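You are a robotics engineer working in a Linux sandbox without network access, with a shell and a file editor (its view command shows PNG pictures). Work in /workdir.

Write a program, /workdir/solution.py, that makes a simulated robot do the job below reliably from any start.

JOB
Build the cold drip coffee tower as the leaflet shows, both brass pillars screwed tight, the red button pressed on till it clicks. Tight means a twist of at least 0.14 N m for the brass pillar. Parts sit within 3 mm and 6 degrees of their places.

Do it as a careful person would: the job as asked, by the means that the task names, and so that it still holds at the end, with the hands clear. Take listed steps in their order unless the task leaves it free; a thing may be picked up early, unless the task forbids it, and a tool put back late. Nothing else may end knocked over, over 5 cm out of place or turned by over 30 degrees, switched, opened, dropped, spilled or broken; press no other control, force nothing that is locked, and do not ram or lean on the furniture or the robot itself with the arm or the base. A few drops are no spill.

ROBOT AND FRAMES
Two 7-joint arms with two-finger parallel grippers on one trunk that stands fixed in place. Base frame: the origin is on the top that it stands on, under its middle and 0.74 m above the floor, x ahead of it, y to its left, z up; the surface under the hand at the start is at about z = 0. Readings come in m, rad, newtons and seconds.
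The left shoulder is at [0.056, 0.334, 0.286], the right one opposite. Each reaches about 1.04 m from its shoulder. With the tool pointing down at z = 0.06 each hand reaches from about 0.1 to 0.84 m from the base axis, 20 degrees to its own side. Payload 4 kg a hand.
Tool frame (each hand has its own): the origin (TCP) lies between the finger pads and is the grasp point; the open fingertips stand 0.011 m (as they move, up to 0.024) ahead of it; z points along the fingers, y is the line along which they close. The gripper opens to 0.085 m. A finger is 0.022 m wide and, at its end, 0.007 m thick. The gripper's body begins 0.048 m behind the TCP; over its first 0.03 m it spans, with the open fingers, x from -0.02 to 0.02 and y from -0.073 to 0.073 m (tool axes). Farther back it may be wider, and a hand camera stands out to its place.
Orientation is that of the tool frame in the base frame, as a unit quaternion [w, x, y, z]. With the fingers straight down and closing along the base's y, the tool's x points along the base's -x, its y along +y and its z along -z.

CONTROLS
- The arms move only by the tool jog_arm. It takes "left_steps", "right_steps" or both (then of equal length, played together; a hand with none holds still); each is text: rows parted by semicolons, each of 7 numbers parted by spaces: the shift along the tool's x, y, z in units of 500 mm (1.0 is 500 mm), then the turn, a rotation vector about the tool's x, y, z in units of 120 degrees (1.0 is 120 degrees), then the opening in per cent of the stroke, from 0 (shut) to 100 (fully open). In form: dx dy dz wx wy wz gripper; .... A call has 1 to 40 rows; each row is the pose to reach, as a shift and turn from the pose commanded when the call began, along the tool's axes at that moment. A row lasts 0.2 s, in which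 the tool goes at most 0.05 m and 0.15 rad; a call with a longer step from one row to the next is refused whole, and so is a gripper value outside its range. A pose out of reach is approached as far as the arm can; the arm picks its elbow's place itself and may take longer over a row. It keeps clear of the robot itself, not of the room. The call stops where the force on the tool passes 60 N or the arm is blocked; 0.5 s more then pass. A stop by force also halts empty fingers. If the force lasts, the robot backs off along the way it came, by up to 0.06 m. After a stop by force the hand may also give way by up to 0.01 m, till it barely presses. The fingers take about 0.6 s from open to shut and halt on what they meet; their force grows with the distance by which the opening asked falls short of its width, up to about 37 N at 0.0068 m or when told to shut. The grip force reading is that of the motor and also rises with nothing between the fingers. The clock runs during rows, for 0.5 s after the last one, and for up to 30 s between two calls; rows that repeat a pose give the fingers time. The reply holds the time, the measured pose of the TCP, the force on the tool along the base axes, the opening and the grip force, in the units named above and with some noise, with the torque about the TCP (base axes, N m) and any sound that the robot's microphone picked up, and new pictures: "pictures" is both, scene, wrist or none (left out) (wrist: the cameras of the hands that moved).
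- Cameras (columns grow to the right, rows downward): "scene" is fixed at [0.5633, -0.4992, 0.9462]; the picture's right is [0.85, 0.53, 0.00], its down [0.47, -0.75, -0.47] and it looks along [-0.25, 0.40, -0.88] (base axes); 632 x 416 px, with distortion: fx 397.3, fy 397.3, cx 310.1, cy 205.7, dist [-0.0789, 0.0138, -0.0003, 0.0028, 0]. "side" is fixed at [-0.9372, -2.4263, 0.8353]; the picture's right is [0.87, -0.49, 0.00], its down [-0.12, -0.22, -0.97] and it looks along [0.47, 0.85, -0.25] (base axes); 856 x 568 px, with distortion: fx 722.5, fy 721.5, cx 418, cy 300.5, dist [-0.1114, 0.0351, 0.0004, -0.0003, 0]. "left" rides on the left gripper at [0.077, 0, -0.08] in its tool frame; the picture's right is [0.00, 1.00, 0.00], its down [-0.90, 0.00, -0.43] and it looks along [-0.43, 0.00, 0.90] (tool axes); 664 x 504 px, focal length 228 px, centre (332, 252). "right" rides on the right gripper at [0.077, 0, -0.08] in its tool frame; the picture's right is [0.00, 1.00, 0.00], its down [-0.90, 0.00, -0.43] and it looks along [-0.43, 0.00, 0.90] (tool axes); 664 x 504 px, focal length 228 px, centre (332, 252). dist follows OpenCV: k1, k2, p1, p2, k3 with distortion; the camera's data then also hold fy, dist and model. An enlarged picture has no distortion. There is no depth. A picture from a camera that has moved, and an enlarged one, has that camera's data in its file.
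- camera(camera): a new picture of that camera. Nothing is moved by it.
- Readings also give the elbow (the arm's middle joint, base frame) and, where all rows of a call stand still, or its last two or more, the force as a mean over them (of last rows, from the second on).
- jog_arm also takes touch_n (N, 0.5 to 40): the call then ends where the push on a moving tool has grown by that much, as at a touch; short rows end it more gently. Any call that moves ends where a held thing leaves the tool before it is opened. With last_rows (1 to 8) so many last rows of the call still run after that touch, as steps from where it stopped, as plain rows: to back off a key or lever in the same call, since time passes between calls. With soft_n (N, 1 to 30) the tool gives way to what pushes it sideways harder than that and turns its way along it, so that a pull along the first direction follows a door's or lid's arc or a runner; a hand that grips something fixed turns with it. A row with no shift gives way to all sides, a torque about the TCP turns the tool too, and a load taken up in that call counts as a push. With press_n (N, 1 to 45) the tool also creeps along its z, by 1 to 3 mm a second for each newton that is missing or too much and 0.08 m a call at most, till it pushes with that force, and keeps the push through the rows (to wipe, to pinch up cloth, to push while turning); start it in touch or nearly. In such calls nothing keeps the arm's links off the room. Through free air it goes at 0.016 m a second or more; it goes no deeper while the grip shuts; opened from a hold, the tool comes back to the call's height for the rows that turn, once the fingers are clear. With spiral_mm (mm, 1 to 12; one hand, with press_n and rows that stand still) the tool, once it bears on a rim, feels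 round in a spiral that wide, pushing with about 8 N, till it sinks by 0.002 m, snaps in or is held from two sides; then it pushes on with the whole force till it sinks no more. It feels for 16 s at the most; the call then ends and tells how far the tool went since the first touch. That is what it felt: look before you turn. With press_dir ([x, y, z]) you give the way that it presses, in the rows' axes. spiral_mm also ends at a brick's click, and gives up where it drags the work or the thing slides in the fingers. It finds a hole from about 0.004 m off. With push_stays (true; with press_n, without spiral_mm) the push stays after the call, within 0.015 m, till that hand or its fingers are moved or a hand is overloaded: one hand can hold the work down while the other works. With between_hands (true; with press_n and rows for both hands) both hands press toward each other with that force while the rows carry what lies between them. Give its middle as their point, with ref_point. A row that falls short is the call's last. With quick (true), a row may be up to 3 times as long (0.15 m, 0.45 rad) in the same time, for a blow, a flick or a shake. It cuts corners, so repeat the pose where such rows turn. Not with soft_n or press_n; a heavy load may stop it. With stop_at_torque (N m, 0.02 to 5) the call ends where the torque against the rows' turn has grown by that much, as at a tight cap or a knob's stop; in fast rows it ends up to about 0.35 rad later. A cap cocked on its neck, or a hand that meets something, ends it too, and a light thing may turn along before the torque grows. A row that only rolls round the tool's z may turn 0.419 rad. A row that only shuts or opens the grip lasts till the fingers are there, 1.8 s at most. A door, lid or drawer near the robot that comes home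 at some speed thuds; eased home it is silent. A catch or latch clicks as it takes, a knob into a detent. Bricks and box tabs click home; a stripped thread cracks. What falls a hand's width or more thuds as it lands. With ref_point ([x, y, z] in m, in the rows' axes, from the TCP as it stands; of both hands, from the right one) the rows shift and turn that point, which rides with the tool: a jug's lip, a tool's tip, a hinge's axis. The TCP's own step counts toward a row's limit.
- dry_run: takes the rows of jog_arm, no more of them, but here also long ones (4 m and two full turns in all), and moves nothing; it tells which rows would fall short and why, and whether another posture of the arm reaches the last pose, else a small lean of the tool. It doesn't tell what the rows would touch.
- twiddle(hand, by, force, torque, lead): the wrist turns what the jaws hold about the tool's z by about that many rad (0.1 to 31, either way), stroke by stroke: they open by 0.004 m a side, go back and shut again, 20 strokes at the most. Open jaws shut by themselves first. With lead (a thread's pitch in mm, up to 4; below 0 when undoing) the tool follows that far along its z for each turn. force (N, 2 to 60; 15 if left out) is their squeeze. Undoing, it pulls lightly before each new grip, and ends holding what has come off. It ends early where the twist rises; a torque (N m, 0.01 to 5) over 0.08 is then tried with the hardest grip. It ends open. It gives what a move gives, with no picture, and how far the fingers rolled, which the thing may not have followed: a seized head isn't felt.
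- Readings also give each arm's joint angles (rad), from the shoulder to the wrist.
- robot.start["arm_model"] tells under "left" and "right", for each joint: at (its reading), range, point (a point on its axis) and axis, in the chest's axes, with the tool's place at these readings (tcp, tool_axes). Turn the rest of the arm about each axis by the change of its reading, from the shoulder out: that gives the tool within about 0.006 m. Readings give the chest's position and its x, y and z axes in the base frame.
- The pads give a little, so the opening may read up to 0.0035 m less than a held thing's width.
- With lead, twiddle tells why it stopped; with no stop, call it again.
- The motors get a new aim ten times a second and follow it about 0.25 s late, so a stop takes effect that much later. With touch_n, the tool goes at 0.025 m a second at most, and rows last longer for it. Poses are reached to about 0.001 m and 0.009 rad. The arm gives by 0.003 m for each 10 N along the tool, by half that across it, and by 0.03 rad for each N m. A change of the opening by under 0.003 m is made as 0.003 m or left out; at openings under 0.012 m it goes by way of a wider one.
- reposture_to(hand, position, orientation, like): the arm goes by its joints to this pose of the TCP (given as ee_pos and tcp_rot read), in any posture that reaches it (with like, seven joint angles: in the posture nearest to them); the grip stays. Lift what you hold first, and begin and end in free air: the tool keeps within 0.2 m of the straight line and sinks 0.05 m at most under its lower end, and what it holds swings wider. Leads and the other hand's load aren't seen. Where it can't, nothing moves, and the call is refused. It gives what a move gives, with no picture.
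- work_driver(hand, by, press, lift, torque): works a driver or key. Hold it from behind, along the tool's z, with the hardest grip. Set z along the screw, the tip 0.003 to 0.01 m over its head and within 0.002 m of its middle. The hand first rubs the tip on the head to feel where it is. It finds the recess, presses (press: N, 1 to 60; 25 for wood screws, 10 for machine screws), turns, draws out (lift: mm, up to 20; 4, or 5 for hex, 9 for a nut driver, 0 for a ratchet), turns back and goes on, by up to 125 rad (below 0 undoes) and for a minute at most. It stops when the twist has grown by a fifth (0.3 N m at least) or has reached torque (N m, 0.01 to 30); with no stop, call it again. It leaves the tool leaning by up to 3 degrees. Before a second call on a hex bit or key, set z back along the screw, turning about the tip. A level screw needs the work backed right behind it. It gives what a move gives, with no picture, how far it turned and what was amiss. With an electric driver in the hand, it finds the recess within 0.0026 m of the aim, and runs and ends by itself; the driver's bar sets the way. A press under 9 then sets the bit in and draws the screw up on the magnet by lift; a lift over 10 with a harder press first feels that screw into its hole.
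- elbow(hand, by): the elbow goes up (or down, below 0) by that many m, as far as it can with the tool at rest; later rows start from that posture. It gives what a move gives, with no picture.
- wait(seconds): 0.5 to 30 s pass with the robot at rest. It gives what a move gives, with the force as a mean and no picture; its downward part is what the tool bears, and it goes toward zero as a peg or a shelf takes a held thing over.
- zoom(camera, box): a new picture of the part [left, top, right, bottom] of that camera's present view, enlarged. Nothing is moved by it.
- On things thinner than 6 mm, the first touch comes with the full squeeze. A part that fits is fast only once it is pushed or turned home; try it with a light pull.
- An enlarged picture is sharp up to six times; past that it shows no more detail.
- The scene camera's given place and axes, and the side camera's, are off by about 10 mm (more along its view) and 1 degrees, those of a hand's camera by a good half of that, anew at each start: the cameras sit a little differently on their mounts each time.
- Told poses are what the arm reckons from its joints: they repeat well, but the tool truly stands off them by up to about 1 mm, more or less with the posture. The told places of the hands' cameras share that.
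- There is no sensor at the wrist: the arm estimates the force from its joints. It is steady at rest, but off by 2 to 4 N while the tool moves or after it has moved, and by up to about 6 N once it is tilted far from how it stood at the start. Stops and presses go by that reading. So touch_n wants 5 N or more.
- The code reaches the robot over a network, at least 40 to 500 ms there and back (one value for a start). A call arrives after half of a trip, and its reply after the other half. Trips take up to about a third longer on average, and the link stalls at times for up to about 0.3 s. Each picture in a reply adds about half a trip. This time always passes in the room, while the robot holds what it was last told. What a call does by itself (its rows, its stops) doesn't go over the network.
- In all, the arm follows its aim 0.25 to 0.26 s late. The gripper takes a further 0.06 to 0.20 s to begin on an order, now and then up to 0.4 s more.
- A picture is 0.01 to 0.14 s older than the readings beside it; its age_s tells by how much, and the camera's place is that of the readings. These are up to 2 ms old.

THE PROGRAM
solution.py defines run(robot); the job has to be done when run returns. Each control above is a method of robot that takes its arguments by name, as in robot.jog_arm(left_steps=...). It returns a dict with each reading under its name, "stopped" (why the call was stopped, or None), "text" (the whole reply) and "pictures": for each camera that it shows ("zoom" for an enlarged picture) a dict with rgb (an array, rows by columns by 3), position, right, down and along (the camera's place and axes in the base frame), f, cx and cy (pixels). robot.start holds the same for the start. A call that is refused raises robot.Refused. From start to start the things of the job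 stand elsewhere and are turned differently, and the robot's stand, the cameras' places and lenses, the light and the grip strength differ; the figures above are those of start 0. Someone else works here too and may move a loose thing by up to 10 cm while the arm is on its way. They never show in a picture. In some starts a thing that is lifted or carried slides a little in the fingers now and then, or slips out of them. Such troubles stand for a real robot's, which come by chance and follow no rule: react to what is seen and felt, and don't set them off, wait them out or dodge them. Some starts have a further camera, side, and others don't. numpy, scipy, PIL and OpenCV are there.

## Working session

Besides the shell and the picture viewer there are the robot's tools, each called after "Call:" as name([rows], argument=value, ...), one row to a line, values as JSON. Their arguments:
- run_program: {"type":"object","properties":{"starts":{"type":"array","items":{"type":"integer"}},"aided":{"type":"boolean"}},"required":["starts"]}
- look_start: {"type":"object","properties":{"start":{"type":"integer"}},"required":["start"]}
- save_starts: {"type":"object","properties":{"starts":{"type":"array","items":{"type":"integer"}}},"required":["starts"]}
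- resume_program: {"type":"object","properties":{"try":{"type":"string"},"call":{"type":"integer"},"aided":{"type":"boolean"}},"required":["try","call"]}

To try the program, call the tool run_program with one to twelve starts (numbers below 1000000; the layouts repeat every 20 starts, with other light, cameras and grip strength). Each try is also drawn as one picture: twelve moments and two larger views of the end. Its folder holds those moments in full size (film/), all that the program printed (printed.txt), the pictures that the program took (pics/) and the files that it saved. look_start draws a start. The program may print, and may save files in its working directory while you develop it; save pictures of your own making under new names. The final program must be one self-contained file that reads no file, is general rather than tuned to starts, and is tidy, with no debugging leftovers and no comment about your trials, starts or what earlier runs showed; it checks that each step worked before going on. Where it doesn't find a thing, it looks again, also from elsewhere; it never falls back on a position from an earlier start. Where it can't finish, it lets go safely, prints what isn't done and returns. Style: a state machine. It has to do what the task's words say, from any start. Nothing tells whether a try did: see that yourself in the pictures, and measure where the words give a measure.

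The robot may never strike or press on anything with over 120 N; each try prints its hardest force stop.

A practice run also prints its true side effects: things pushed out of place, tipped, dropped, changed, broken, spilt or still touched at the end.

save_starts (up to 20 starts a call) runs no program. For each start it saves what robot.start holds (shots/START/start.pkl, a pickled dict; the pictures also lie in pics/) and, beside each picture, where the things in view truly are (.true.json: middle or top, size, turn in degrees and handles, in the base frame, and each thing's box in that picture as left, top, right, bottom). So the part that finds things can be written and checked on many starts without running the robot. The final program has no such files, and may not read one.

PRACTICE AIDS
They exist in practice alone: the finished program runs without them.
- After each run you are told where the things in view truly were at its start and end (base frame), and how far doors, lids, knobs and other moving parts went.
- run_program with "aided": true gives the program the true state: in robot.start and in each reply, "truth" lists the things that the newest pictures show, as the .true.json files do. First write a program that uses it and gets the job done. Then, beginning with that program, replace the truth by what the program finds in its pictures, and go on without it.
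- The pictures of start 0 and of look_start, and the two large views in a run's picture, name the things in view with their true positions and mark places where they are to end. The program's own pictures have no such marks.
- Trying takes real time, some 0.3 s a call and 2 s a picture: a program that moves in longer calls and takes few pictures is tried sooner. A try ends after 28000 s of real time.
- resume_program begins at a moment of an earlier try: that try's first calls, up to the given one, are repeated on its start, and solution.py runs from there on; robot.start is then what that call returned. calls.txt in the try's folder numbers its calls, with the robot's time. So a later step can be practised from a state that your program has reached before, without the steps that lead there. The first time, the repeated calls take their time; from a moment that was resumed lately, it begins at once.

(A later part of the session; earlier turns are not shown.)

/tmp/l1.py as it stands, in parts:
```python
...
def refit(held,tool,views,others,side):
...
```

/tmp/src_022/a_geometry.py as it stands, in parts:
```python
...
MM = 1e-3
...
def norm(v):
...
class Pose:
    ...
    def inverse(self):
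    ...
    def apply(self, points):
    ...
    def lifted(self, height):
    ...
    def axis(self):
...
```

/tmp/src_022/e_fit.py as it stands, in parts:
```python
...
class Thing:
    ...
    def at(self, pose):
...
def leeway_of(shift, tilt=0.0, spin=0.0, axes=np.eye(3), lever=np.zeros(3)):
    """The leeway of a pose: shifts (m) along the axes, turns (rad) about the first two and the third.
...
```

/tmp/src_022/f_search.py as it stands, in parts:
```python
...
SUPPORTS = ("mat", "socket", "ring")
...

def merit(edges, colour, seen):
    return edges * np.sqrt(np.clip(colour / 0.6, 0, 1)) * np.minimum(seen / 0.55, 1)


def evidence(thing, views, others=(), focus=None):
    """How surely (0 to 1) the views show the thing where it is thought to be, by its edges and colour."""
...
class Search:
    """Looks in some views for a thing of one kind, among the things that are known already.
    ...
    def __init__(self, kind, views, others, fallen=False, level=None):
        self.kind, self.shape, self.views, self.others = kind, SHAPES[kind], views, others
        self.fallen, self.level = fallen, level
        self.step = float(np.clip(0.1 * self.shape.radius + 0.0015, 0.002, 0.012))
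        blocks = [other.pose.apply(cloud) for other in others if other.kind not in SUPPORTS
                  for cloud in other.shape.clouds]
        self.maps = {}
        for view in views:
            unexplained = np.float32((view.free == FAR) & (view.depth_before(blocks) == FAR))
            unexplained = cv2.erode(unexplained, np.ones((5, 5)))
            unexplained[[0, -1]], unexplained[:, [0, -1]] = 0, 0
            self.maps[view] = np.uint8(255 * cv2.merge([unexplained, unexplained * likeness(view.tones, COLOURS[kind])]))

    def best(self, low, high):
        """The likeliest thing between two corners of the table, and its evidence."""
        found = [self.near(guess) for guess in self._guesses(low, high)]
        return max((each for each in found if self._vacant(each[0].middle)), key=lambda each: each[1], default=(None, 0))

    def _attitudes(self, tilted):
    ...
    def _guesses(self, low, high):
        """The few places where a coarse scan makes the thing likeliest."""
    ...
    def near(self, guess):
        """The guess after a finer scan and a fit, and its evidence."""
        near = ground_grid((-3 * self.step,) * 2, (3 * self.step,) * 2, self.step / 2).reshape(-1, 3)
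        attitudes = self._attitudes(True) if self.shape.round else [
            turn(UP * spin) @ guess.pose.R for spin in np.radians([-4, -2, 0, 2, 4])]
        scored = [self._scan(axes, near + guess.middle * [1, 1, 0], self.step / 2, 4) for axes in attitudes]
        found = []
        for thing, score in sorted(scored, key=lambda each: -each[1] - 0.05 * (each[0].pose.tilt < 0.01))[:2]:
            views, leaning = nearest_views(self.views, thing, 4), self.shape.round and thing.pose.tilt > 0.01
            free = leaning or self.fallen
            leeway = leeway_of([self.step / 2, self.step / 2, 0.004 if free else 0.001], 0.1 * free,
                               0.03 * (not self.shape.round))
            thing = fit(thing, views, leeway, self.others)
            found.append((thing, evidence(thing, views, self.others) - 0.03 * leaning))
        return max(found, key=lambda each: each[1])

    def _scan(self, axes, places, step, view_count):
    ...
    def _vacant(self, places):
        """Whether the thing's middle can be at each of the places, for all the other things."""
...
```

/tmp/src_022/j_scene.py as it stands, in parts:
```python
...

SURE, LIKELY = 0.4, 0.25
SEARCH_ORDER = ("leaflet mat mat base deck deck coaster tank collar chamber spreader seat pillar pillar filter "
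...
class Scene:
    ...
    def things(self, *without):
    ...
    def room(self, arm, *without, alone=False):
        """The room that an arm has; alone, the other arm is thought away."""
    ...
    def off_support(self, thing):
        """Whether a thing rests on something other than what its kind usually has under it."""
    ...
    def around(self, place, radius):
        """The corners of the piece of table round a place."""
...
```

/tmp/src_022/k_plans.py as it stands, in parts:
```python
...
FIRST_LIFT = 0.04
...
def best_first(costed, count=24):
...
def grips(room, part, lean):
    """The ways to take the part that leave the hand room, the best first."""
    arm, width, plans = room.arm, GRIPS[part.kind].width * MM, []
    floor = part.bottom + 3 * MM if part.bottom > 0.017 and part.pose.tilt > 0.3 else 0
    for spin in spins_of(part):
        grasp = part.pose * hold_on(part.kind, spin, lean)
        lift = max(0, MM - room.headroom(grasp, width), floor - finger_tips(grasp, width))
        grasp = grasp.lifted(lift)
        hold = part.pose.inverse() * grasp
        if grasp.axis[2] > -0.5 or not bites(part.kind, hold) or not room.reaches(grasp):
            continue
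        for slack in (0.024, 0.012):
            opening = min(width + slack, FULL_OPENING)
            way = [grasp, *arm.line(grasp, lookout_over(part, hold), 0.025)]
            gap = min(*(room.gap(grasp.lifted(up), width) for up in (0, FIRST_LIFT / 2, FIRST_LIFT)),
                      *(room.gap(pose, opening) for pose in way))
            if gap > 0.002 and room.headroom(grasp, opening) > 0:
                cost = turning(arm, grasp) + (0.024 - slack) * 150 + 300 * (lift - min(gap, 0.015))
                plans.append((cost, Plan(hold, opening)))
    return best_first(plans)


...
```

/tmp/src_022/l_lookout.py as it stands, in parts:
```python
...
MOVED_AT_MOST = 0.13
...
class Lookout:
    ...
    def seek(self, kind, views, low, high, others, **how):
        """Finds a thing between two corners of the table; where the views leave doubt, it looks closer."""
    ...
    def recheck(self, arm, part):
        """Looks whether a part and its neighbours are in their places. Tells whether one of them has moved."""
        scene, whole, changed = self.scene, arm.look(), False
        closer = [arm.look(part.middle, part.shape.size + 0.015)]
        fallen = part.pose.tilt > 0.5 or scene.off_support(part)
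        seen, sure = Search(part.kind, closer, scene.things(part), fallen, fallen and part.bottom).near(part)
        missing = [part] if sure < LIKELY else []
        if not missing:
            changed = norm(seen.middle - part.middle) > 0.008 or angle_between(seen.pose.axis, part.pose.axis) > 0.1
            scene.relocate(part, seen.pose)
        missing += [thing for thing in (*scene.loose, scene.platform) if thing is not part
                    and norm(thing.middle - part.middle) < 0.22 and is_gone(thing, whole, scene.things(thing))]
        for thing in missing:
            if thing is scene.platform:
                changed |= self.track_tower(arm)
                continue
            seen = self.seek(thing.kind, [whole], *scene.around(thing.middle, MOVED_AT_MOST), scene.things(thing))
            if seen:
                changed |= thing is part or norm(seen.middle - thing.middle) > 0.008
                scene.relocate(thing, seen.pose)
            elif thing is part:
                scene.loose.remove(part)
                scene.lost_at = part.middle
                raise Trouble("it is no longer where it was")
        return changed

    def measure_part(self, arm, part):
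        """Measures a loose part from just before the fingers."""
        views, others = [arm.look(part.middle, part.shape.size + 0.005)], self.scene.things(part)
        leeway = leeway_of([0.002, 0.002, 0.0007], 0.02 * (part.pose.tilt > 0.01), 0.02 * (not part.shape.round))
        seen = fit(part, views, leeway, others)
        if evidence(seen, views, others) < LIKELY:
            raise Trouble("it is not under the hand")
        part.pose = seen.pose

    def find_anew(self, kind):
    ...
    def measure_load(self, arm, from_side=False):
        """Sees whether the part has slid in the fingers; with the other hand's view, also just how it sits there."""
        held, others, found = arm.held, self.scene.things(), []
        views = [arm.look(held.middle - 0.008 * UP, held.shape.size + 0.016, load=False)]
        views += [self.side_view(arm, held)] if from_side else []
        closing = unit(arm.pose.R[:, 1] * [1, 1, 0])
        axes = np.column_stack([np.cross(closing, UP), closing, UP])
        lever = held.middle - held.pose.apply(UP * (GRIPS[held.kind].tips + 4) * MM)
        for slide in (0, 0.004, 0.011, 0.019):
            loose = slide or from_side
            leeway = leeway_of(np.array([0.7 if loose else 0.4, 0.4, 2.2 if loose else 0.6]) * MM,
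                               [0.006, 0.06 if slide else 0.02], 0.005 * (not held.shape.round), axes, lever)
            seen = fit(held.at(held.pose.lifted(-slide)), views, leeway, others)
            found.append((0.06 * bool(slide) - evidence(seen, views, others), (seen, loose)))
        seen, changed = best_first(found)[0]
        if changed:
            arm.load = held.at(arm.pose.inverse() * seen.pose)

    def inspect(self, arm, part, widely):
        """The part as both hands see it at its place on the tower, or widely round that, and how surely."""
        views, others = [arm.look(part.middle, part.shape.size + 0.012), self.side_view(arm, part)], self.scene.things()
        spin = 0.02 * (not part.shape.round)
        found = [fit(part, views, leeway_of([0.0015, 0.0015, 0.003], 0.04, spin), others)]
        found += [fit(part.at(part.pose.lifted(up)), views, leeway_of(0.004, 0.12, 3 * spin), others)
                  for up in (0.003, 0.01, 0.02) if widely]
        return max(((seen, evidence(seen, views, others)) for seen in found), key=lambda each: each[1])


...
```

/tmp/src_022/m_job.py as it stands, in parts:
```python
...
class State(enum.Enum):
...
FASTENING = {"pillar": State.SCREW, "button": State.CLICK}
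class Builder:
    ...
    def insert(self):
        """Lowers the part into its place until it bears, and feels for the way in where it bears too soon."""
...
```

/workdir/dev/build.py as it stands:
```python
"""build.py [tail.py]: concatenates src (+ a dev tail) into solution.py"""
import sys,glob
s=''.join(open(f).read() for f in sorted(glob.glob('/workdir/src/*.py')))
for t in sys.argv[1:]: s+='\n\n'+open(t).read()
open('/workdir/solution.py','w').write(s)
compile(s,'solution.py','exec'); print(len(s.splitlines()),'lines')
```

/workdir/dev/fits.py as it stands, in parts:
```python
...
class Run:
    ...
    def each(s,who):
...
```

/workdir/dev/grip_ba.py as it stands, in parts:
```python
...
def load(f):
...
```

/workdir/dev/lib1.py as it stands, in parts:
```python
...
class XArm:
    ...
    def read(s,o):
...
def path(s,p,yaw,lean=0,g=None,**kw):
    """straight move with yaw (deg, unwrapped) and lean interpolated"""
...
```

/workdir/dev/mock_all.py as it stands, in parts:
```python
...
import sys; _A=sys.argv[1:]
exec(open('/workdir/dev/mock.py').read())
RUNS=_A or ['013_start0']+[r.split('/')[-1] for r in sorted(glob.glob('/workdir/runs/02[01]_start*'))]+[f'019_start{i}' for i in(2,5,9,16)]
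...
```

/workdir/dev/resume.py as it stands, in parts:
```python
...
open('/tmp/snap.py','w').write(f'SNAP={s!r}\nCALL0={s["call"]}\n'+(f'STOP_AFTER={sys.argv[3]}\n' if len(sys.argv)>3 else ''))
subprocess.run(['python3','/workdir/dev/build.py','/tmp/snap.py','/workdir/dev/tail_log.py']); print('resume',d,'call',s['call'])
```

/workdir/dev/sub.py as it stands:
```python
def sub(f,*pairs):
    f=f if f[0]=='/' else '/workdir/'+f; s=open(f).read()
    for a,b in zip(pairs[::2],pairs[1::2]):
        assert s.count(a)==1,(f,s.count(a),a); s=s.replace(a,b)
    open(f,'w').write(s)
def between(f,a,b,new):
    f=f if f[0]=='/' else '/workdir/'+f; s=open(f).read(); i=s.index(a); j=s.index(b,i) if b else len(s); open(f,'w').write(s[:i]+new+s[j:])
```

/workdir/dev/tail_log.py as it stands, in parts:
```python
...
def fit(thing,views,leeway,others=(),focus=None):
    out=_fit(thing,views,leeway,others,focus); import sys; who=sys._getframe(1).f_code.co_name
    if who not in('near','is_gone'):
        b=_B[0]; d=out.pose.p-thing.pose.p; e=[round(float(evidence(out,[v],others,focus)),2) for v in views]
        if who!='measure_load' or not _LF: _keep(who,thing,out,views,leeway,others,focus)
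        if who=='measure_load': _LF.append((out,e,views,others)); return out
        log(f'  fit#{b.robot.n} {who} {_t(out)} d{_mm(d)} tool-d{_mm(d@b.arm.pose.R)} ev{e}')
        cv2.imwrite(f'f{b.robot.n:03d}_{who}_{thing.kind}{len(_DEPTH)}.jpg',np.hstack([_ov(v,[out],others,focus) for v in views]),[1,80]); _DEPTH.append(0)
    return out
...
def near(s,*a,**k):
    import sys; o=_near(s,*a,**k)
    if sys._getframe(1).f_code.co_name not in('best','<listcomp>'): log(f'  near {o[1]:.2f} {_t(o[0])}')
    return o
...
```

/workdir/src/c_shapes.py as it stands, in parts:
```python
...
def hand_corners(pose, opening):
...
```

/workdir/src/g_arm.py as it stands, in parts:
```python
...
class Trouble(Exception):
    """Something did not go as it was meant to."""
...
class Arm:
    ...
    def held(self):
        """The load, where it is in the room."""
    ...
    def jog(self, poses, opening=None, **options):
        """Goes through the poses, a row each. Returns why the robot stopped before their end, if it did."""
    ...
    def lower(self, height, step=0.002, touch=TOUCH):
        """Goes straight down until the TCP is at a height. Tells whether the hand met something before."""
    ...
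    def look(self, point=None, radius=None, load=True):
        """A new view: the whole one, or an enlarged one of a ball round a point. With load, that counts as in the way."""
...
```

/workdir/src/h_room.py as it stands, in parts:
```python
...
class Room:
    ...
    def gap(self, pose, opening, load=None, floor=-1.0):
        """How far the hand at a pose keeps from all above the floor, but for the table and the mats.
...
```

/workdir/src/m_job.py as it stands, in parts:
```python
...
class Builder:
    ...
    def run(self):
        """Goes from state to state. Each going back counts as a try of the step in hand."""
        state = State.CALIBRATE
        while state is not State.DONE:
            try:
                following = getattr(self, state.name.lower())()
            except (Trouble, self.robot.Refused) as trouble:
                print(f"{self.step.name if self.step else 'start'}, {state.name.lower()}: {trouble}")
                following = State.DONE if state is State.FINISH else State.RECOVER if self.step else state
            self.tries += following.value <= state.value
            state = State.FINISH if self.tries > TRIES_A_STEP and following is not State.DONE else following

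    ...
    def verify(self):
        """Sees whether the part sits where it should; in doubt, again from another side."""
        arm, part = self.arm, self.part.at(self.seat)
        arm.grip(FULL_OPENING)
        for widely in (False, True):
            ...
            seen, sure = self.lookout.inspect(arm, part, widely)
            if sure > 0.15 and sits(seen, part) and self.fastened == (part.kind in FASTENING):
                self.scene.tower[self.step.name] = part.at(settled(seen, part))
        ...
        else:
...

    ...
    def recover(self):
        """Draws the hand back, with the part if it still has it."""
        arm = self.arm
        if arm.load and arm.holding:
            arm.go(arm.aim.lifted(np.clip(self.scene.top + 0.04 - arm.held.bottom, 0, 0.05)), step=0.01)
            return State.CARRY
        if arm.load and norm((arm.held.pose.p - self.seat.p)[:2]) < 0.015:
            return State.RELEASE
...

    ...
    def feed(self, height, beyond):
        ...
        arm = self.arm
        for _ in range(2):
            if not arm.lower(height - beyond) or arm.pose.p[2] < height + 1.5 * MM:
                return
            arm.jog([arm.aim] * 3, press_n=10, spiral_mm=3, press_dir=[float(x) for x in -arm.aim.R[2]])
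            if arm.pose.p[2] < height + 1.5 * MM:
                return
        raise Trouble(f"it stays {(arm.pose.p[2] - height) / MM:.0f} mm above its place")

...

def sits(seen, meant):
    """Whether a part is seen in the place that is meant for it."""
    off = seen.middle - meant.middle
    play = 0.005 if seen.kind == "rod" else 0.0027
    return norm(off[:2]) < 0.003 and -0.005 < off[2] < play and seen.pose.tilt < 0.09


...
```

```bash
cd /workdir && cat > /tmp/e2.py <<'E'
import sys; sys.path.insert(0,'/workdir/dev')
from sub import *
sub('src/f_search.py',
'''        blocks = [other.pose.apply(cloud) for other in others if other.kind not in SUPPORTS
                  for cloud in other.shape.clouds]
''','''        blocks = [block for other in others if other.kind not in SUPPORTS
                  for block in map(other.pose.apply, other.shape.clouds) if block[:, 2].max() > (level or 0) + 3 * MM]
''')
sub('src/j_scene.py','SURE, LIKELY = 0.4, 0.25','PLAIN, SURE, LIKELY = 0.5, 0.4, 0.25')
sub('src/k_plans.py',
'''            gap = min(*(room.gap(grasp.lifted(up), width) for up in (0, FIRST_LIFT / 2, FIRST_LIFT)),
                      *(room.gap(pose, opening) for pose in way))
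''','''            gap = min(*(room.gap(grasp.lifted(up), width, floor=below) for up in (0, FIRST_LIFT / 2, FIRST_LIFT)),
                      *(room.gap(pose, opening, floor=below) for pose in way))
''',
'''        for slack in (0.024, 0.012):
''','''        below = hand_corners(grasp, width)[:, 2].min() - MM if floor_free else 0
        for slack in (0.024, 0.012):
''') if 0 else None
sub('src/l_lookout.py',
'''        closer = [arm.look(part.middle, part.shape.size + 0.015)]
        fallen = part.pose.tilt > 0.5 or scene.off_support(part)
        seen, sure = Search(part.kind, closer, scene.things(part), fallen, fallen and part.bottom).near(part)
''','''        seen, sure = self.refind(part, [arm.look(part.middle, part.shape.size + 0.015)])
''',
'''            seen = self.seek(thing.kind, [whole], *scene.around(thing.middle, MOVED_AT_MOST), scene.things(thing))
''','''            seen = self.seek(thing.kind, [whole], *scene.around(thing.middle, MOVED_AT_MOST), scene.things(thing),
                             fallen=thing is part)
''',
'''    def measure_part(self, arm, part):
        """Measures a loose part from just before the fingers."""
        views, others = [arm.look(part.middle, part.shape.size + 0.005)], self.scene.things(part)
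        leeway = leeway_of([0.002, 0.002, 0.0007], 0.02 * (part.pose.tilt > 0.01), 0.02 * (not part.shape.round))
        seen = fit(part, views, leeway, others)
        if evidence(seen, views, others) < LIKELY:
            raise Trouble("it is not under the hand")
        part.pose = seen.pose
''','''    def refit(self, part, views):
        """A loose part, fitted at its known place, and its evidence."""
        others = self.scene.things(part)
        leeway = leeway_of([0.002, 0.002, 0.0007], 0.02 * (part.pose.tilt > 0.01), 0.02 * (not part.shape.round))
        seen = fit(part, views, leeway, others)
        return seen, evidence(seen, views, others)

    def refind(self, part, views):
        """The same, at that place or near it; unless it shows plainly, it may also have fallen over."""
        found, level = self.refit(part, views), self.scene.off_support(part) and part.bottom
        for fallen in (False, True):
            if not fallen or found[1] < PLAIN:
                found = likeliest([found, Search(part.kind, views, self.scene.things(part), fallen, level).near(part)])
        return found

    def measure_part(self, arm, part):
        """Measures a loose part from just before the fingers."""
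        seen, sure = self.refit(part, [arm.look(part.middle, part.shape.size + 0.005)])
        if sure < LIKELY:
            raise Trouble("it is not under the hand")
        part.pose = seen.pose
''',
'''        for slide in (0, 0.004, 0.011, 0.019):
            loose = slide or from_side
            leeway = leeway_of(np.array([0.7 if loose else 0.4, 0.4, 2.2 if loose else 0.6]) * MM,
                               [0.006, 0.06 if slide else 0.02], 0.005 * (not held.shape.round), axes, lever)
            seen = fit(held.at(held.pose.lifted(-slide)), views, leeway, others)
            found.append((0.06 * bool(slide) - evidence(seen, views, others), (seen, loose)))
        seen, changed = best_first(found)[0]
        if changed:
            arm.load = held.at(arm.pose.inverse() * seen.pose)
''','''        moves = [(0, 0.7, 2.2), (0, 2, 2.2)] if from_side else [(0, 0.4, 0.6)]
        for slide, aside, down in np.array([*moves, (4, 0.7, 2.2), (11, 0.7, 2.2), (19, 0.7, 2.2)]) * MM:
            leeway = leeway_of([aside, 0.4 * MM, down], [0.006, 0.06 if slide else 0.02], 0.005 * (not held.shape.round),
                               axes, lever)
            seen = fit(held.at(held.pose.lifted(-slide)), views, leeway, others)
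            found.append((seen, evidence(seen, views, others) - 0.06 * bool(found)))
        if from_side or likeliest(found) is not found[0]:
            arm.load = held.at(arm.pose.inverse() * likeliest(found)[0].pose)
''',
'''        return max(((seen, evidence(seen, views, others)) for seen in found), key=lambda each: each[1])
''','''        return likeliest((seen, evidence(seen, views, others)) for seen in found)
''')
sub('src/f_search.py',
'''def merit(edges, colour, seen):''','''def likeliest(found):
    """The best of some pairs of a thing and its evidence."""
    return max(found, key=lambda each: each[1], default=(None, 0))


def merit(edges, colour, seen):''',
'''        found = [self.near(guess) for guess in self._guesses(low, high)]
        return max((each for each in found if self._vacant(each[0].middle)), key=lambda each: each[1], default=(None, 0))
''','''        return likeliest(each for each in map(self.near, self._guesses(low, high)) if self._vacant(each[0].middle))
''',
'''        return max(found, key=lambda each: each[1])
''','''        return likeliest(found)
''')
sub('src/m_job.py',
'''            if sure > 0.15 and sits(seen, part) and self.fastened == (part.kind in FASTENING):''',
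'''            if sure > 0.15 and sits(seen, part, self.scene.platform) and self.fastened == (part.kind in FASTENING):''',
'''def sits(seen, meant):
    """Whether a part is seen in the place that is meant for it."""
    off = seen.middle - meant.middle
    play = 0.005 if seen.kind == "rod" else 0.0027
    return norm(off[:2]) < 0.003 and -0.005 < off[2] < play and seen.pose.tilt < 0.09
''','''def sits(seen, meant, platform):
    """Whether a part is seen in the place that is meant for it, over its mate or on the tower's axis."""
    aside = min(norm((seen.middle - other.middle)[:2]) for other in (meant, platform))
    above = (seen.middle - meant.middle)[2]
    return (aside < (2.2 if seen.kind == "coaster" else 3) * MM and seen.pose.tilt < 0.09
            and -5 * MM < above < (5 if seen.kind == "rod" else 2.7) * MM)
''',
'''        for _ in range(2):
            if not arm.lower(height - beyond) or arm.pose.p[2] < height + 1.5 * MM:
                return
            arm.jog([arm.aim] * 3, press_n=10, spiral_mm=3, press_dir=[float(x) for x in -arm.aim.R[2]])
            if arm.pose.p[2] < height + 1.5 * MM:
                return
''','''        for _ in range(2):
            if not arm.lower(height - beyond) or arm.pose.p[2] < height + 1.5 * MM:
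                return
            arm.jog([arm.aim] * 3, press_n=10, spiral_mm=3, press_dir=[float(x) for x in -arm.aim.R[2]])
            if arm.pose.p[2] < height + 3.5 * MM:
                return
''',
'''        """Draws the hand back, with the part if it still has it."""''',
'''        """Draws the hand back, with the part if it still has it. A part that won't go in is taken anew."""''',
'''step=0.01)
            return State.CARRY
''','''step=0.01)
            return State.SET_DOWN if self.tries % 3 == 2 and arm.load.kind != "rod" else State.CARRY
''',
'''except (Trouble, self.robot.Refused) as trouble:''','''except (Trouble, ValueError, self.robot.Refused) as trouble:''')
sub('dev/tail_log.py',"if who not in('near','is_gone'):","if who=='refit': who=sys._getframe(2).f_code.co_name\n    if who not in('near','is_gone'):",
"not in('best','<listcomp>')","not in('best','<listcomp>','<genexpr>')")
E
python3 /tmp/e2.py; cat dev/mock_all.py; cat dev/stat.py
```

```text
"""mock_all.py [runs..]: plans every layout"""
import sys; _A=sys.argv[1:]
exec(open('/workdir/dev/mock.py').read())
RUNS=_A or ['013_start0']+[r.split('/')[-1] for r in sorted(glob.glob('/workdir/runs/02[01]_start*'))]+[f'019_start{i}' for i in(2,5,9,16)]
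import io,contextlib,multiprocessing as mp
def one(r):
    f=io.StringIO(); t0=time.process_time()
    with contextlib.redirect_stdout(f):
        b=mocked(r,0); b.run()
    L=f.getvalue().split('\n'); odd=[l.strip() for l in L if l and not(l.startswith('  ') and 'lean 0 -> ' in l and ('LOCATE' in l or 'ALIGN' in l))]
    return f'{r} rows {b.robot.rows} cpu {time.process_time()-t0:.0f}: '+' | '.join(odd).replace('approach ','a:').replace('carry ','c:').replace(' -> LOCATE','').replace(' -> ALIGN','').replace(' yaw ',' y').replace(' lean ',' L').replace(' left',' l').replace(' right',' r').replace('The tower is built.','OK')
with mp.Pool(2) as p:
    for o in p.imap(one,RUNS): print(o,flush=True)
"""stat.py BATCH: per step table of inspect offsets in tool axes, spirals"""
import sys,glob,re,numpy as np
for r in sorted(glob.glob(f'/workdir/runs/{sys.argv[1]}_start*')):
    L=open(r+'/log.txt').read().split('\n'); out=[]; sp=0; arm=''; bz={}
    num=lambda s:[float(x) for x in re.findall(r'-?\d+\.?\d*',s)]
    for l in L:
        if l.startswith(('align','verify')): arm=l.split(' #')[0].split()[-1][0]
        if 'spiral_mm' in l: sp+=1
        m=re.search(r'(track_tower|side_view) base\[([^]]*)\]',l)
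        if m: bz.setdefault(arm if m[1]=='track_tower' else {'l':'r','r':'l'}[arm],[]).append(num(m[2])[2])
        m=re.search(r'inspect (\w+)\[.*tool-d\[([^]]*)\] ev\[([^]]*)\]',l)
        if m: out.append(f'{m[1][:4]}/{arm}{"*"*min(sp,3)}'+'(%.1f %.1f %.1f)'%tuple(num(m[2]))); sp=0
    print(r[-2:],'base z',{k:round(float(np.median(v)),1) for k,v in bz.items()},' '.join(out[:22]))
```

```bash
cd /workdir && cat > /tmp/e3.py <<'E'
import sys; sys.path.insert(0,'/workdir/dev')
from sub import *
sub('src/k_plans.py',
'''            gap = min(*(room.gap(grasp.lifted(up), width) for up in (0, FIRST_LIFT / 2, FIRST_LIFT)),
                      *(room.gap(pose, opening) for pose in way))
''','''            gap = min(*(room.gap(grasp.lifted(up), width, floor=lowest) for up in (0, FIRST_LIFT / 2, FIRST_LIFT)),
                      *(room.gap(pose, opening, floor=lowest) for pose in way))
''',
'''        for slack in (0.024, 0.012):
''','''        lowest = hand_corners(grasp, width)[:, 2].min()
        for slack in (0.024, 0.012):
''')
E
python3 /tmp/e3.py; export OMP_NUM_THREADS=1; time python3 dev/mock_all.py 2>&1 | cut -c1-330
```

```text
013_start0 rows 1215 cpu 48: OK
020_start41 rows 1367 cpu 37: a:coaster l y-40 L8 [1.5s] | c:coaster l y80 L8 [0.5s] | a:tank r y120 L32 [3.7s] | c:tank r y-30 L32 [2.2s] | a:lid r y-160 L32 [1.2s] | c:lid r y-168 L45 [0.4s] | OK
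020_start43 rows 1186 cpu 29: a:carafe l y-12 L16 [1.6s] | a:tank r y-138 L14 [3.7s] | OK
020_start44 rows 1252 cpu 33: a:carafe r y-180 L8 [4.2s] | c:carafe r y-120 L8 [0.4s] | a:lower deck l y90 L8 [0.3s] | c:lower deck l y20 L8 [0.2s] | a:chamber r y70 L55 [4.0s] | c:chamber r y-70 L55 [0.2s] | a:first finial l y-90 L8 [0.8s] | c:first finial l y-140 L8 [0.4s] | a:tank r y120 L8 [0.8s] | c:tank r y140 L8 [0.4s] | 
020_start46 rows 1128 cpu 25: a:coaster l y20 L8 [0.8s] | c:coaster l y20 L8 [0.4s] | a:chamber r y90 L8 [1.0s] | c:chamber r y-170 L8 [0.4s] | a:second finial l y-20 L8 [1.2s] | c:second finial l y-120 L8 [0.4s] | a:tank r y60 L8 [0.7s] | c:tank r y150 L8 [0.3s] | a:lid r y78 L12 [1.2s] | OK
020_start47 rows 1137 cpu 33: a:spreader r y93 L14 [1.2s] | a:tank r y30 L17 [0.5s] | c:tank r y-40 L17 [0.3s] | OK
020_start48 rows 1198 cpu 33: a:coaster l y40 L8 [0.9s] | c:coaster l y40 L8 [0.5s] | a:chamber r y50 L8 [0.9s] | c:chamber r y-140 L8 [0.4s] | a:tank l y160 L8 [7.3s] | c:tank l y-150 L8 [0.4s] | OK
020_start50 rows 1192 cpu 45: a:lower deck l y-83 L17 [0.3s] | c:lower deck l y155 L17 [0.2s] | a:second finial l y-110 L8 [5.7s] | c:second finial l y-160 L8 [0.4s] | a:seat r y70 L8 [0.8s] | c:seat r y150 L8 [0.4s] | OK
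020_start51 rows 1127 cpu 36: a:first finial l y-50 L17 [4.4s] | c:first finial l y-140 L17 [0.4s] | OK
021_start52 rows 1231 cpu 38: c:first finial r y-20 L0 -> SET_DOWN [1.1s] | first finial, set_down: the hand finds no way to put it down | recover first finial r y-20 L0 -> CARRY [0.0s] | a:tank r y40 L8 [0.8s] | c:tank r y139 L8 [0.4s] | a:button r y-90 L8 [1.9s] | c:button r y-80 L8 [0.4s] | OK
021_start53 rows 1188 cpu 30: a:carafe r y170 L8 [2.3s] | c:carafe r y130 L8 [0.4s] | a:collar r y141 L18 [1.7s] | c:collar r y-130 L8 [0.4s] | MOCK: cannot follow l None | second pillar, align: the l arm stopped: mock | recover second pillar l y170 L0 -> CARRY [0.0s] | a:spreader r y90 L8 [0.6s] | c:spreader r y130 L8 [0.4s] | 
021_start54 rows 1170 cpu 30: a:tank r y60 L8 [0.5s] | c:tank r y-30 L8 [0.3s] | OK
021_start55 rows 1083 cpu 26: a:second finial l y130 L32 [1.5s] | c:second finial l y80 L32 [0.3s] | OK
021_start57 rows 1254 cpu 24: a:coaster l y60 L8 [0.9s] | c:coaster l y80 L8 [0.4s] | a:second finial l y-10 L8 [0.8s] | c:second finial l y-120 L8 [0.4s] | a:seat r y20 L32 [0.7s] | c:seat r y-160 L32 [0.5s] | OK
021_start58 rows 1182 cpu 28: a:carafe l y60 L8 [4.7s] | c:carafe l y90 L8 [0.4s] | OK
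021_start59 rows 1176 cpu 27: a:coaster l y40 L8 [0.9s] | c:coaster l y40 L8 [0.4s] | a:lid r y146 L14 [1.2s] | OK
019_start2 rows 1721 cpu 28: a:carafe r y150 L8 [0.9s] | c:carafe r y140 L8 [0.4s] | a:lower deck r y-89 L17 [1.2s] | c:lower deck r y-179 L17 [0.2s] | a:first finial l y-70 L8 [0.7s] | c:first finial l y170 L8 [0.4s] | a:second finial l y-40 L32 [2.6s] | c:second finial l y110 L32 [1.1s] | a:seat r y50 L8 [0.6s] | c:seat r y140
019_start5 rows 1208 cpu 34: a:carafe r y148 L15 [1.8s] | a:chamber r y40 L17 [4.8s] | c:chamber r y40 L17 -> SET_DOWN [0.6s] | set_down chamber r y110 L17 -> CHOOSE [0.3s] | a:seat r y-0 L8 [1.4s] | c:seat r y-10 L8 [0.4s] | OK
019_start9 rows 1090 cpu 32: a:seat r y140 L8 [0.7s] | c:seat r y170 L8 [0.4s] | a:lid r y-179 L13 [1.2s] | OK
019_start16 rows 1214 cpu 35: a:carafe r y20 L8 [1.7s] | c:carafe r y-50 L8 [0.4s] | a:chamber l y110 L8 [5.1s] | c:chamber l y130 L8 [0.4s] | OK
real	5m42.125s
user	10m45.632s
sys	0m4.441s
```

```bash
cd /workdir && cat dev/why.py; export OMP_NUM_THREADS=1; for r in 020_start46 020_start48 021_start57 021_start59 020_start41; do python3 dev/why.py $r coaster 2>&1 | head -12; done
```

```text
"""why.py RUN STEP : reasons of route failures in that step"""
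import sys,collections; _A=sys.argv[1:]
exec(open('/workdir/dev/mock.py').read())
C=collections.Counter(); VERBOSE=0
_e=Room.extend
def extend(self,way,end,opening=None,least=TRAVEL_GAP):
    o=_e(self,way,end,opening,least)
    if o is None and way is not None:
        chain,leg=self.arm.chain,self.arm.line(way.pose,end,.04,way.posture); Q=chain.follow(way.posture,leg); tag=f'{self.arm.side[0]} {"FIRST " if not way.rows else ""}{np.round(way.pose.p,2)}->{np.round(end.p,2)}'
        if Q is None: r='lost'
        elif chain.margin(Q).min()<min(JOINT_MARGIN,chain.margin(way.posture)-.005):
            q=Q[np.argmin(chain.margin(Q))]; L=chain.limits; r='J%d'%(1+np.argmin(np.minimum(q-L[:,0],L[:,1]-q)))
        elif not self.links_free(Q)[2*(not way.rows):].all():
            f=self.links_free(Q); links=link_balls(chain.forward(Q[~f][-1:])[0])[:,2:]
            g=[self.tree.query(links)[0],(self.walls-links[...,:2]).min(axis=2),links[...,2],self.ball_tree.query(links)[0]-LINK_RADIUS]
            k=np.argmin([x.min() for x in g]); r=['things','wall','table','robot'][k]+f' {g[k].min():.3f}'+str(np.round(self.balls[self.ball_tree.query(links)[1][0,np.argmin(g[3])]],2) if k==3 else '')
        else: r=f'gap least {least*1e3:.1f} hand {min(self.gap(p,opening) for p in leg)*1e3:.1f} load {min(self.gap(p,opening,self.arm.load) for p in leg)*1e3:.1f}'
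        C[tag,r]+=1
    return o
Room.extend=extend; _g=grips; _p=placings
def grips(room,part,lean): o=_g(room,part,lean); C[f'grips {room.arm.side} {np.degrees(lean):.0f} n={len(o)}','']+=1; return o
def placings(room,*a): o=_p(room,*a); C[f'placings {room.arm.side} n={len(o)}','']+=1; return o
b=mocked(_A[0],0)
for name in('approach','carry','set_down'):
    def f(name=name):
        C.clear(); q=[a.posture for a in b.arms]
        try: return getattr(Builder,name)(b)
        finally:
            if b.step.name==_A[1]:
                print(name,b.arm.side,np.round(b.part.middle,2),'q',np.round(q[b.arm.side=='left'],1)); print('   '+'; '.join(f'{k[0]} {k[1]} x{n}' for k,n in (list(C.items()) if len(C)<14 else C.most_common(14))))
                if name!='approach' and len(_A)<3: sys.exit()
    setattr(b,name,f)
b.run()
approach left [0.26 0.26 0.02] q [-0.5 -0.4 -0.5  2.1 -0.3  1.5  2. ]
   grips left 0 n=0  x1; grips left -8 n=18  x2; placings left n=6  x1
carry left [0.26 0.26 0.02] q [-0.1  0.4 -0.4  2.4  0.2  0.5  2.3]
   placings left n=6  x1
approach left [0.26 0.21 0.02] q [-0.4 -0.4 -0.4  2.1 -0.3  1.4  2. ]
   grips left 0 n=0  x1; grips left -8 n=24  x2; placings left n=6  x1
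carry left [0.26 0.21 0.02] q [-0.   0.4 -0.5  2.4  0.2  0.4  1.8]
   placings left n=6  x1
approach left [0.28 0.23 0.02] q [-0.2 -0.3 -0.3  2.1 -0.2  1.4  1.9]
   grips left 0 n=0  x1; grips left -8 n=24  x2; placings left n=6  x1
carry left [0.28 0.23 0.02] q [-0.   0.4 -0.3  2.4 -0.1  0.4  1.8]
   placings left n=6  x1
approach left [0.26 0.23 0.02] q [-0.4 -0.4 -0.4  2.1 -0.3  1.4  2. ]
   grips left 0 n=0  x1; grips left -8 n=24  x2; placings left n=6  x1
carry left [0.26 0.23 0.02] q [-0.1  0.4 -0.5  2.4  0.1  0.4  2. ]
   placings left n=6  x1; l [0.27 0.23 0.16]->[0.33 0.09 0.18] gap least 10.8 hand 30.0 load 5.3 x1
approach left [0.19 0.17 0.02] q [-0.3 -0.4 -0.4  2.1 -0.3  1.4  1.9]
   grips left 0 n=0  x1; grips left -8 n=6  x2; placings left n=6  x1; l FIRST [0.21 0.24 0.31]->[0.2  0.16 0.31] J6 x12; l [0.21 0.24 0.36]->[0.2  0.16 0.36] J6 x12; l [0.21 0.24 0.41]->[0.2  0.16 0.41] J6 x12; l [0.21 0.24 0.46]->[0.2  0.16 0.46] J6 x12; l FIRST [0.21 0.24 0.31]->[0.45 0.   0.2 ] gap least 15.0 hand 2.9 load 2.9 x4; l [0.21 0.24 0.36]->[0.45 0.   0.2 ] gap least 15.0 hand 2.9 load 2.9 x2; l [0.21 0.24 0.41]->[0.45 0.   0.2 ] gap least 15.0 hand 2.9 load 2.9 x2; l [0.21 0.24 0.46]->[0.45 0.   0.2 ] gap least 15.0 hand 2.9 load 2.9 x2
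carry left [0.19 0.17 0.02] q [ 0.2  0.5 -0.8  2.4  0.6  0.6  2.3]
   placings left n=6  x1; l FIRST [0.19 0.17 0.08]->[0.19 0.17 0.26] lost x1; l FIRST [0.19 0.17 0.08]->[0.19 0.17 0.31] lost x1; l FIRST [0.19 0.17 0.08]->[0.21 0.15 0.31] J7 x1; l FIRST [0.19 0.17 0.08]->[0.19 0.17 0.36] lost x1; l FIRST [0.19 0.17 0.08]->[0.22 0.15 0.36] lost x1; l FIRST [0.19 0.17 0.08]->[0.19 0.17 0.41] lost x1; l FIRST [0.19 0.17 0.08]->[0.22 0.14 0.41] J7 x1; l FIRST [0.19 0.17 0.08]->[0.19 0.17 0.46] lost x1; l FIRST [0.19 0.17 0.08]->[0.23 0.14 0.46] J7 x1; l [0.19 0.17 0.16]->[0.25 0.06 0.18] gap least 10.8 hand 30.0 load 8.3 x1
```

```bash
cd /workdir && python3 dev/build.py dev/tail_log.py && python3 -c "import ast;ast.parse(open('solution.py').read())" && rm -rf /tmp/src_023 && cp -r src /tmp/src_023 && df -h /workdir | tail -1 && du -sh runs
```

```text
2303 lines
/dev/vda        252G  4.1G   78G   5% /
2.3G	runs
```

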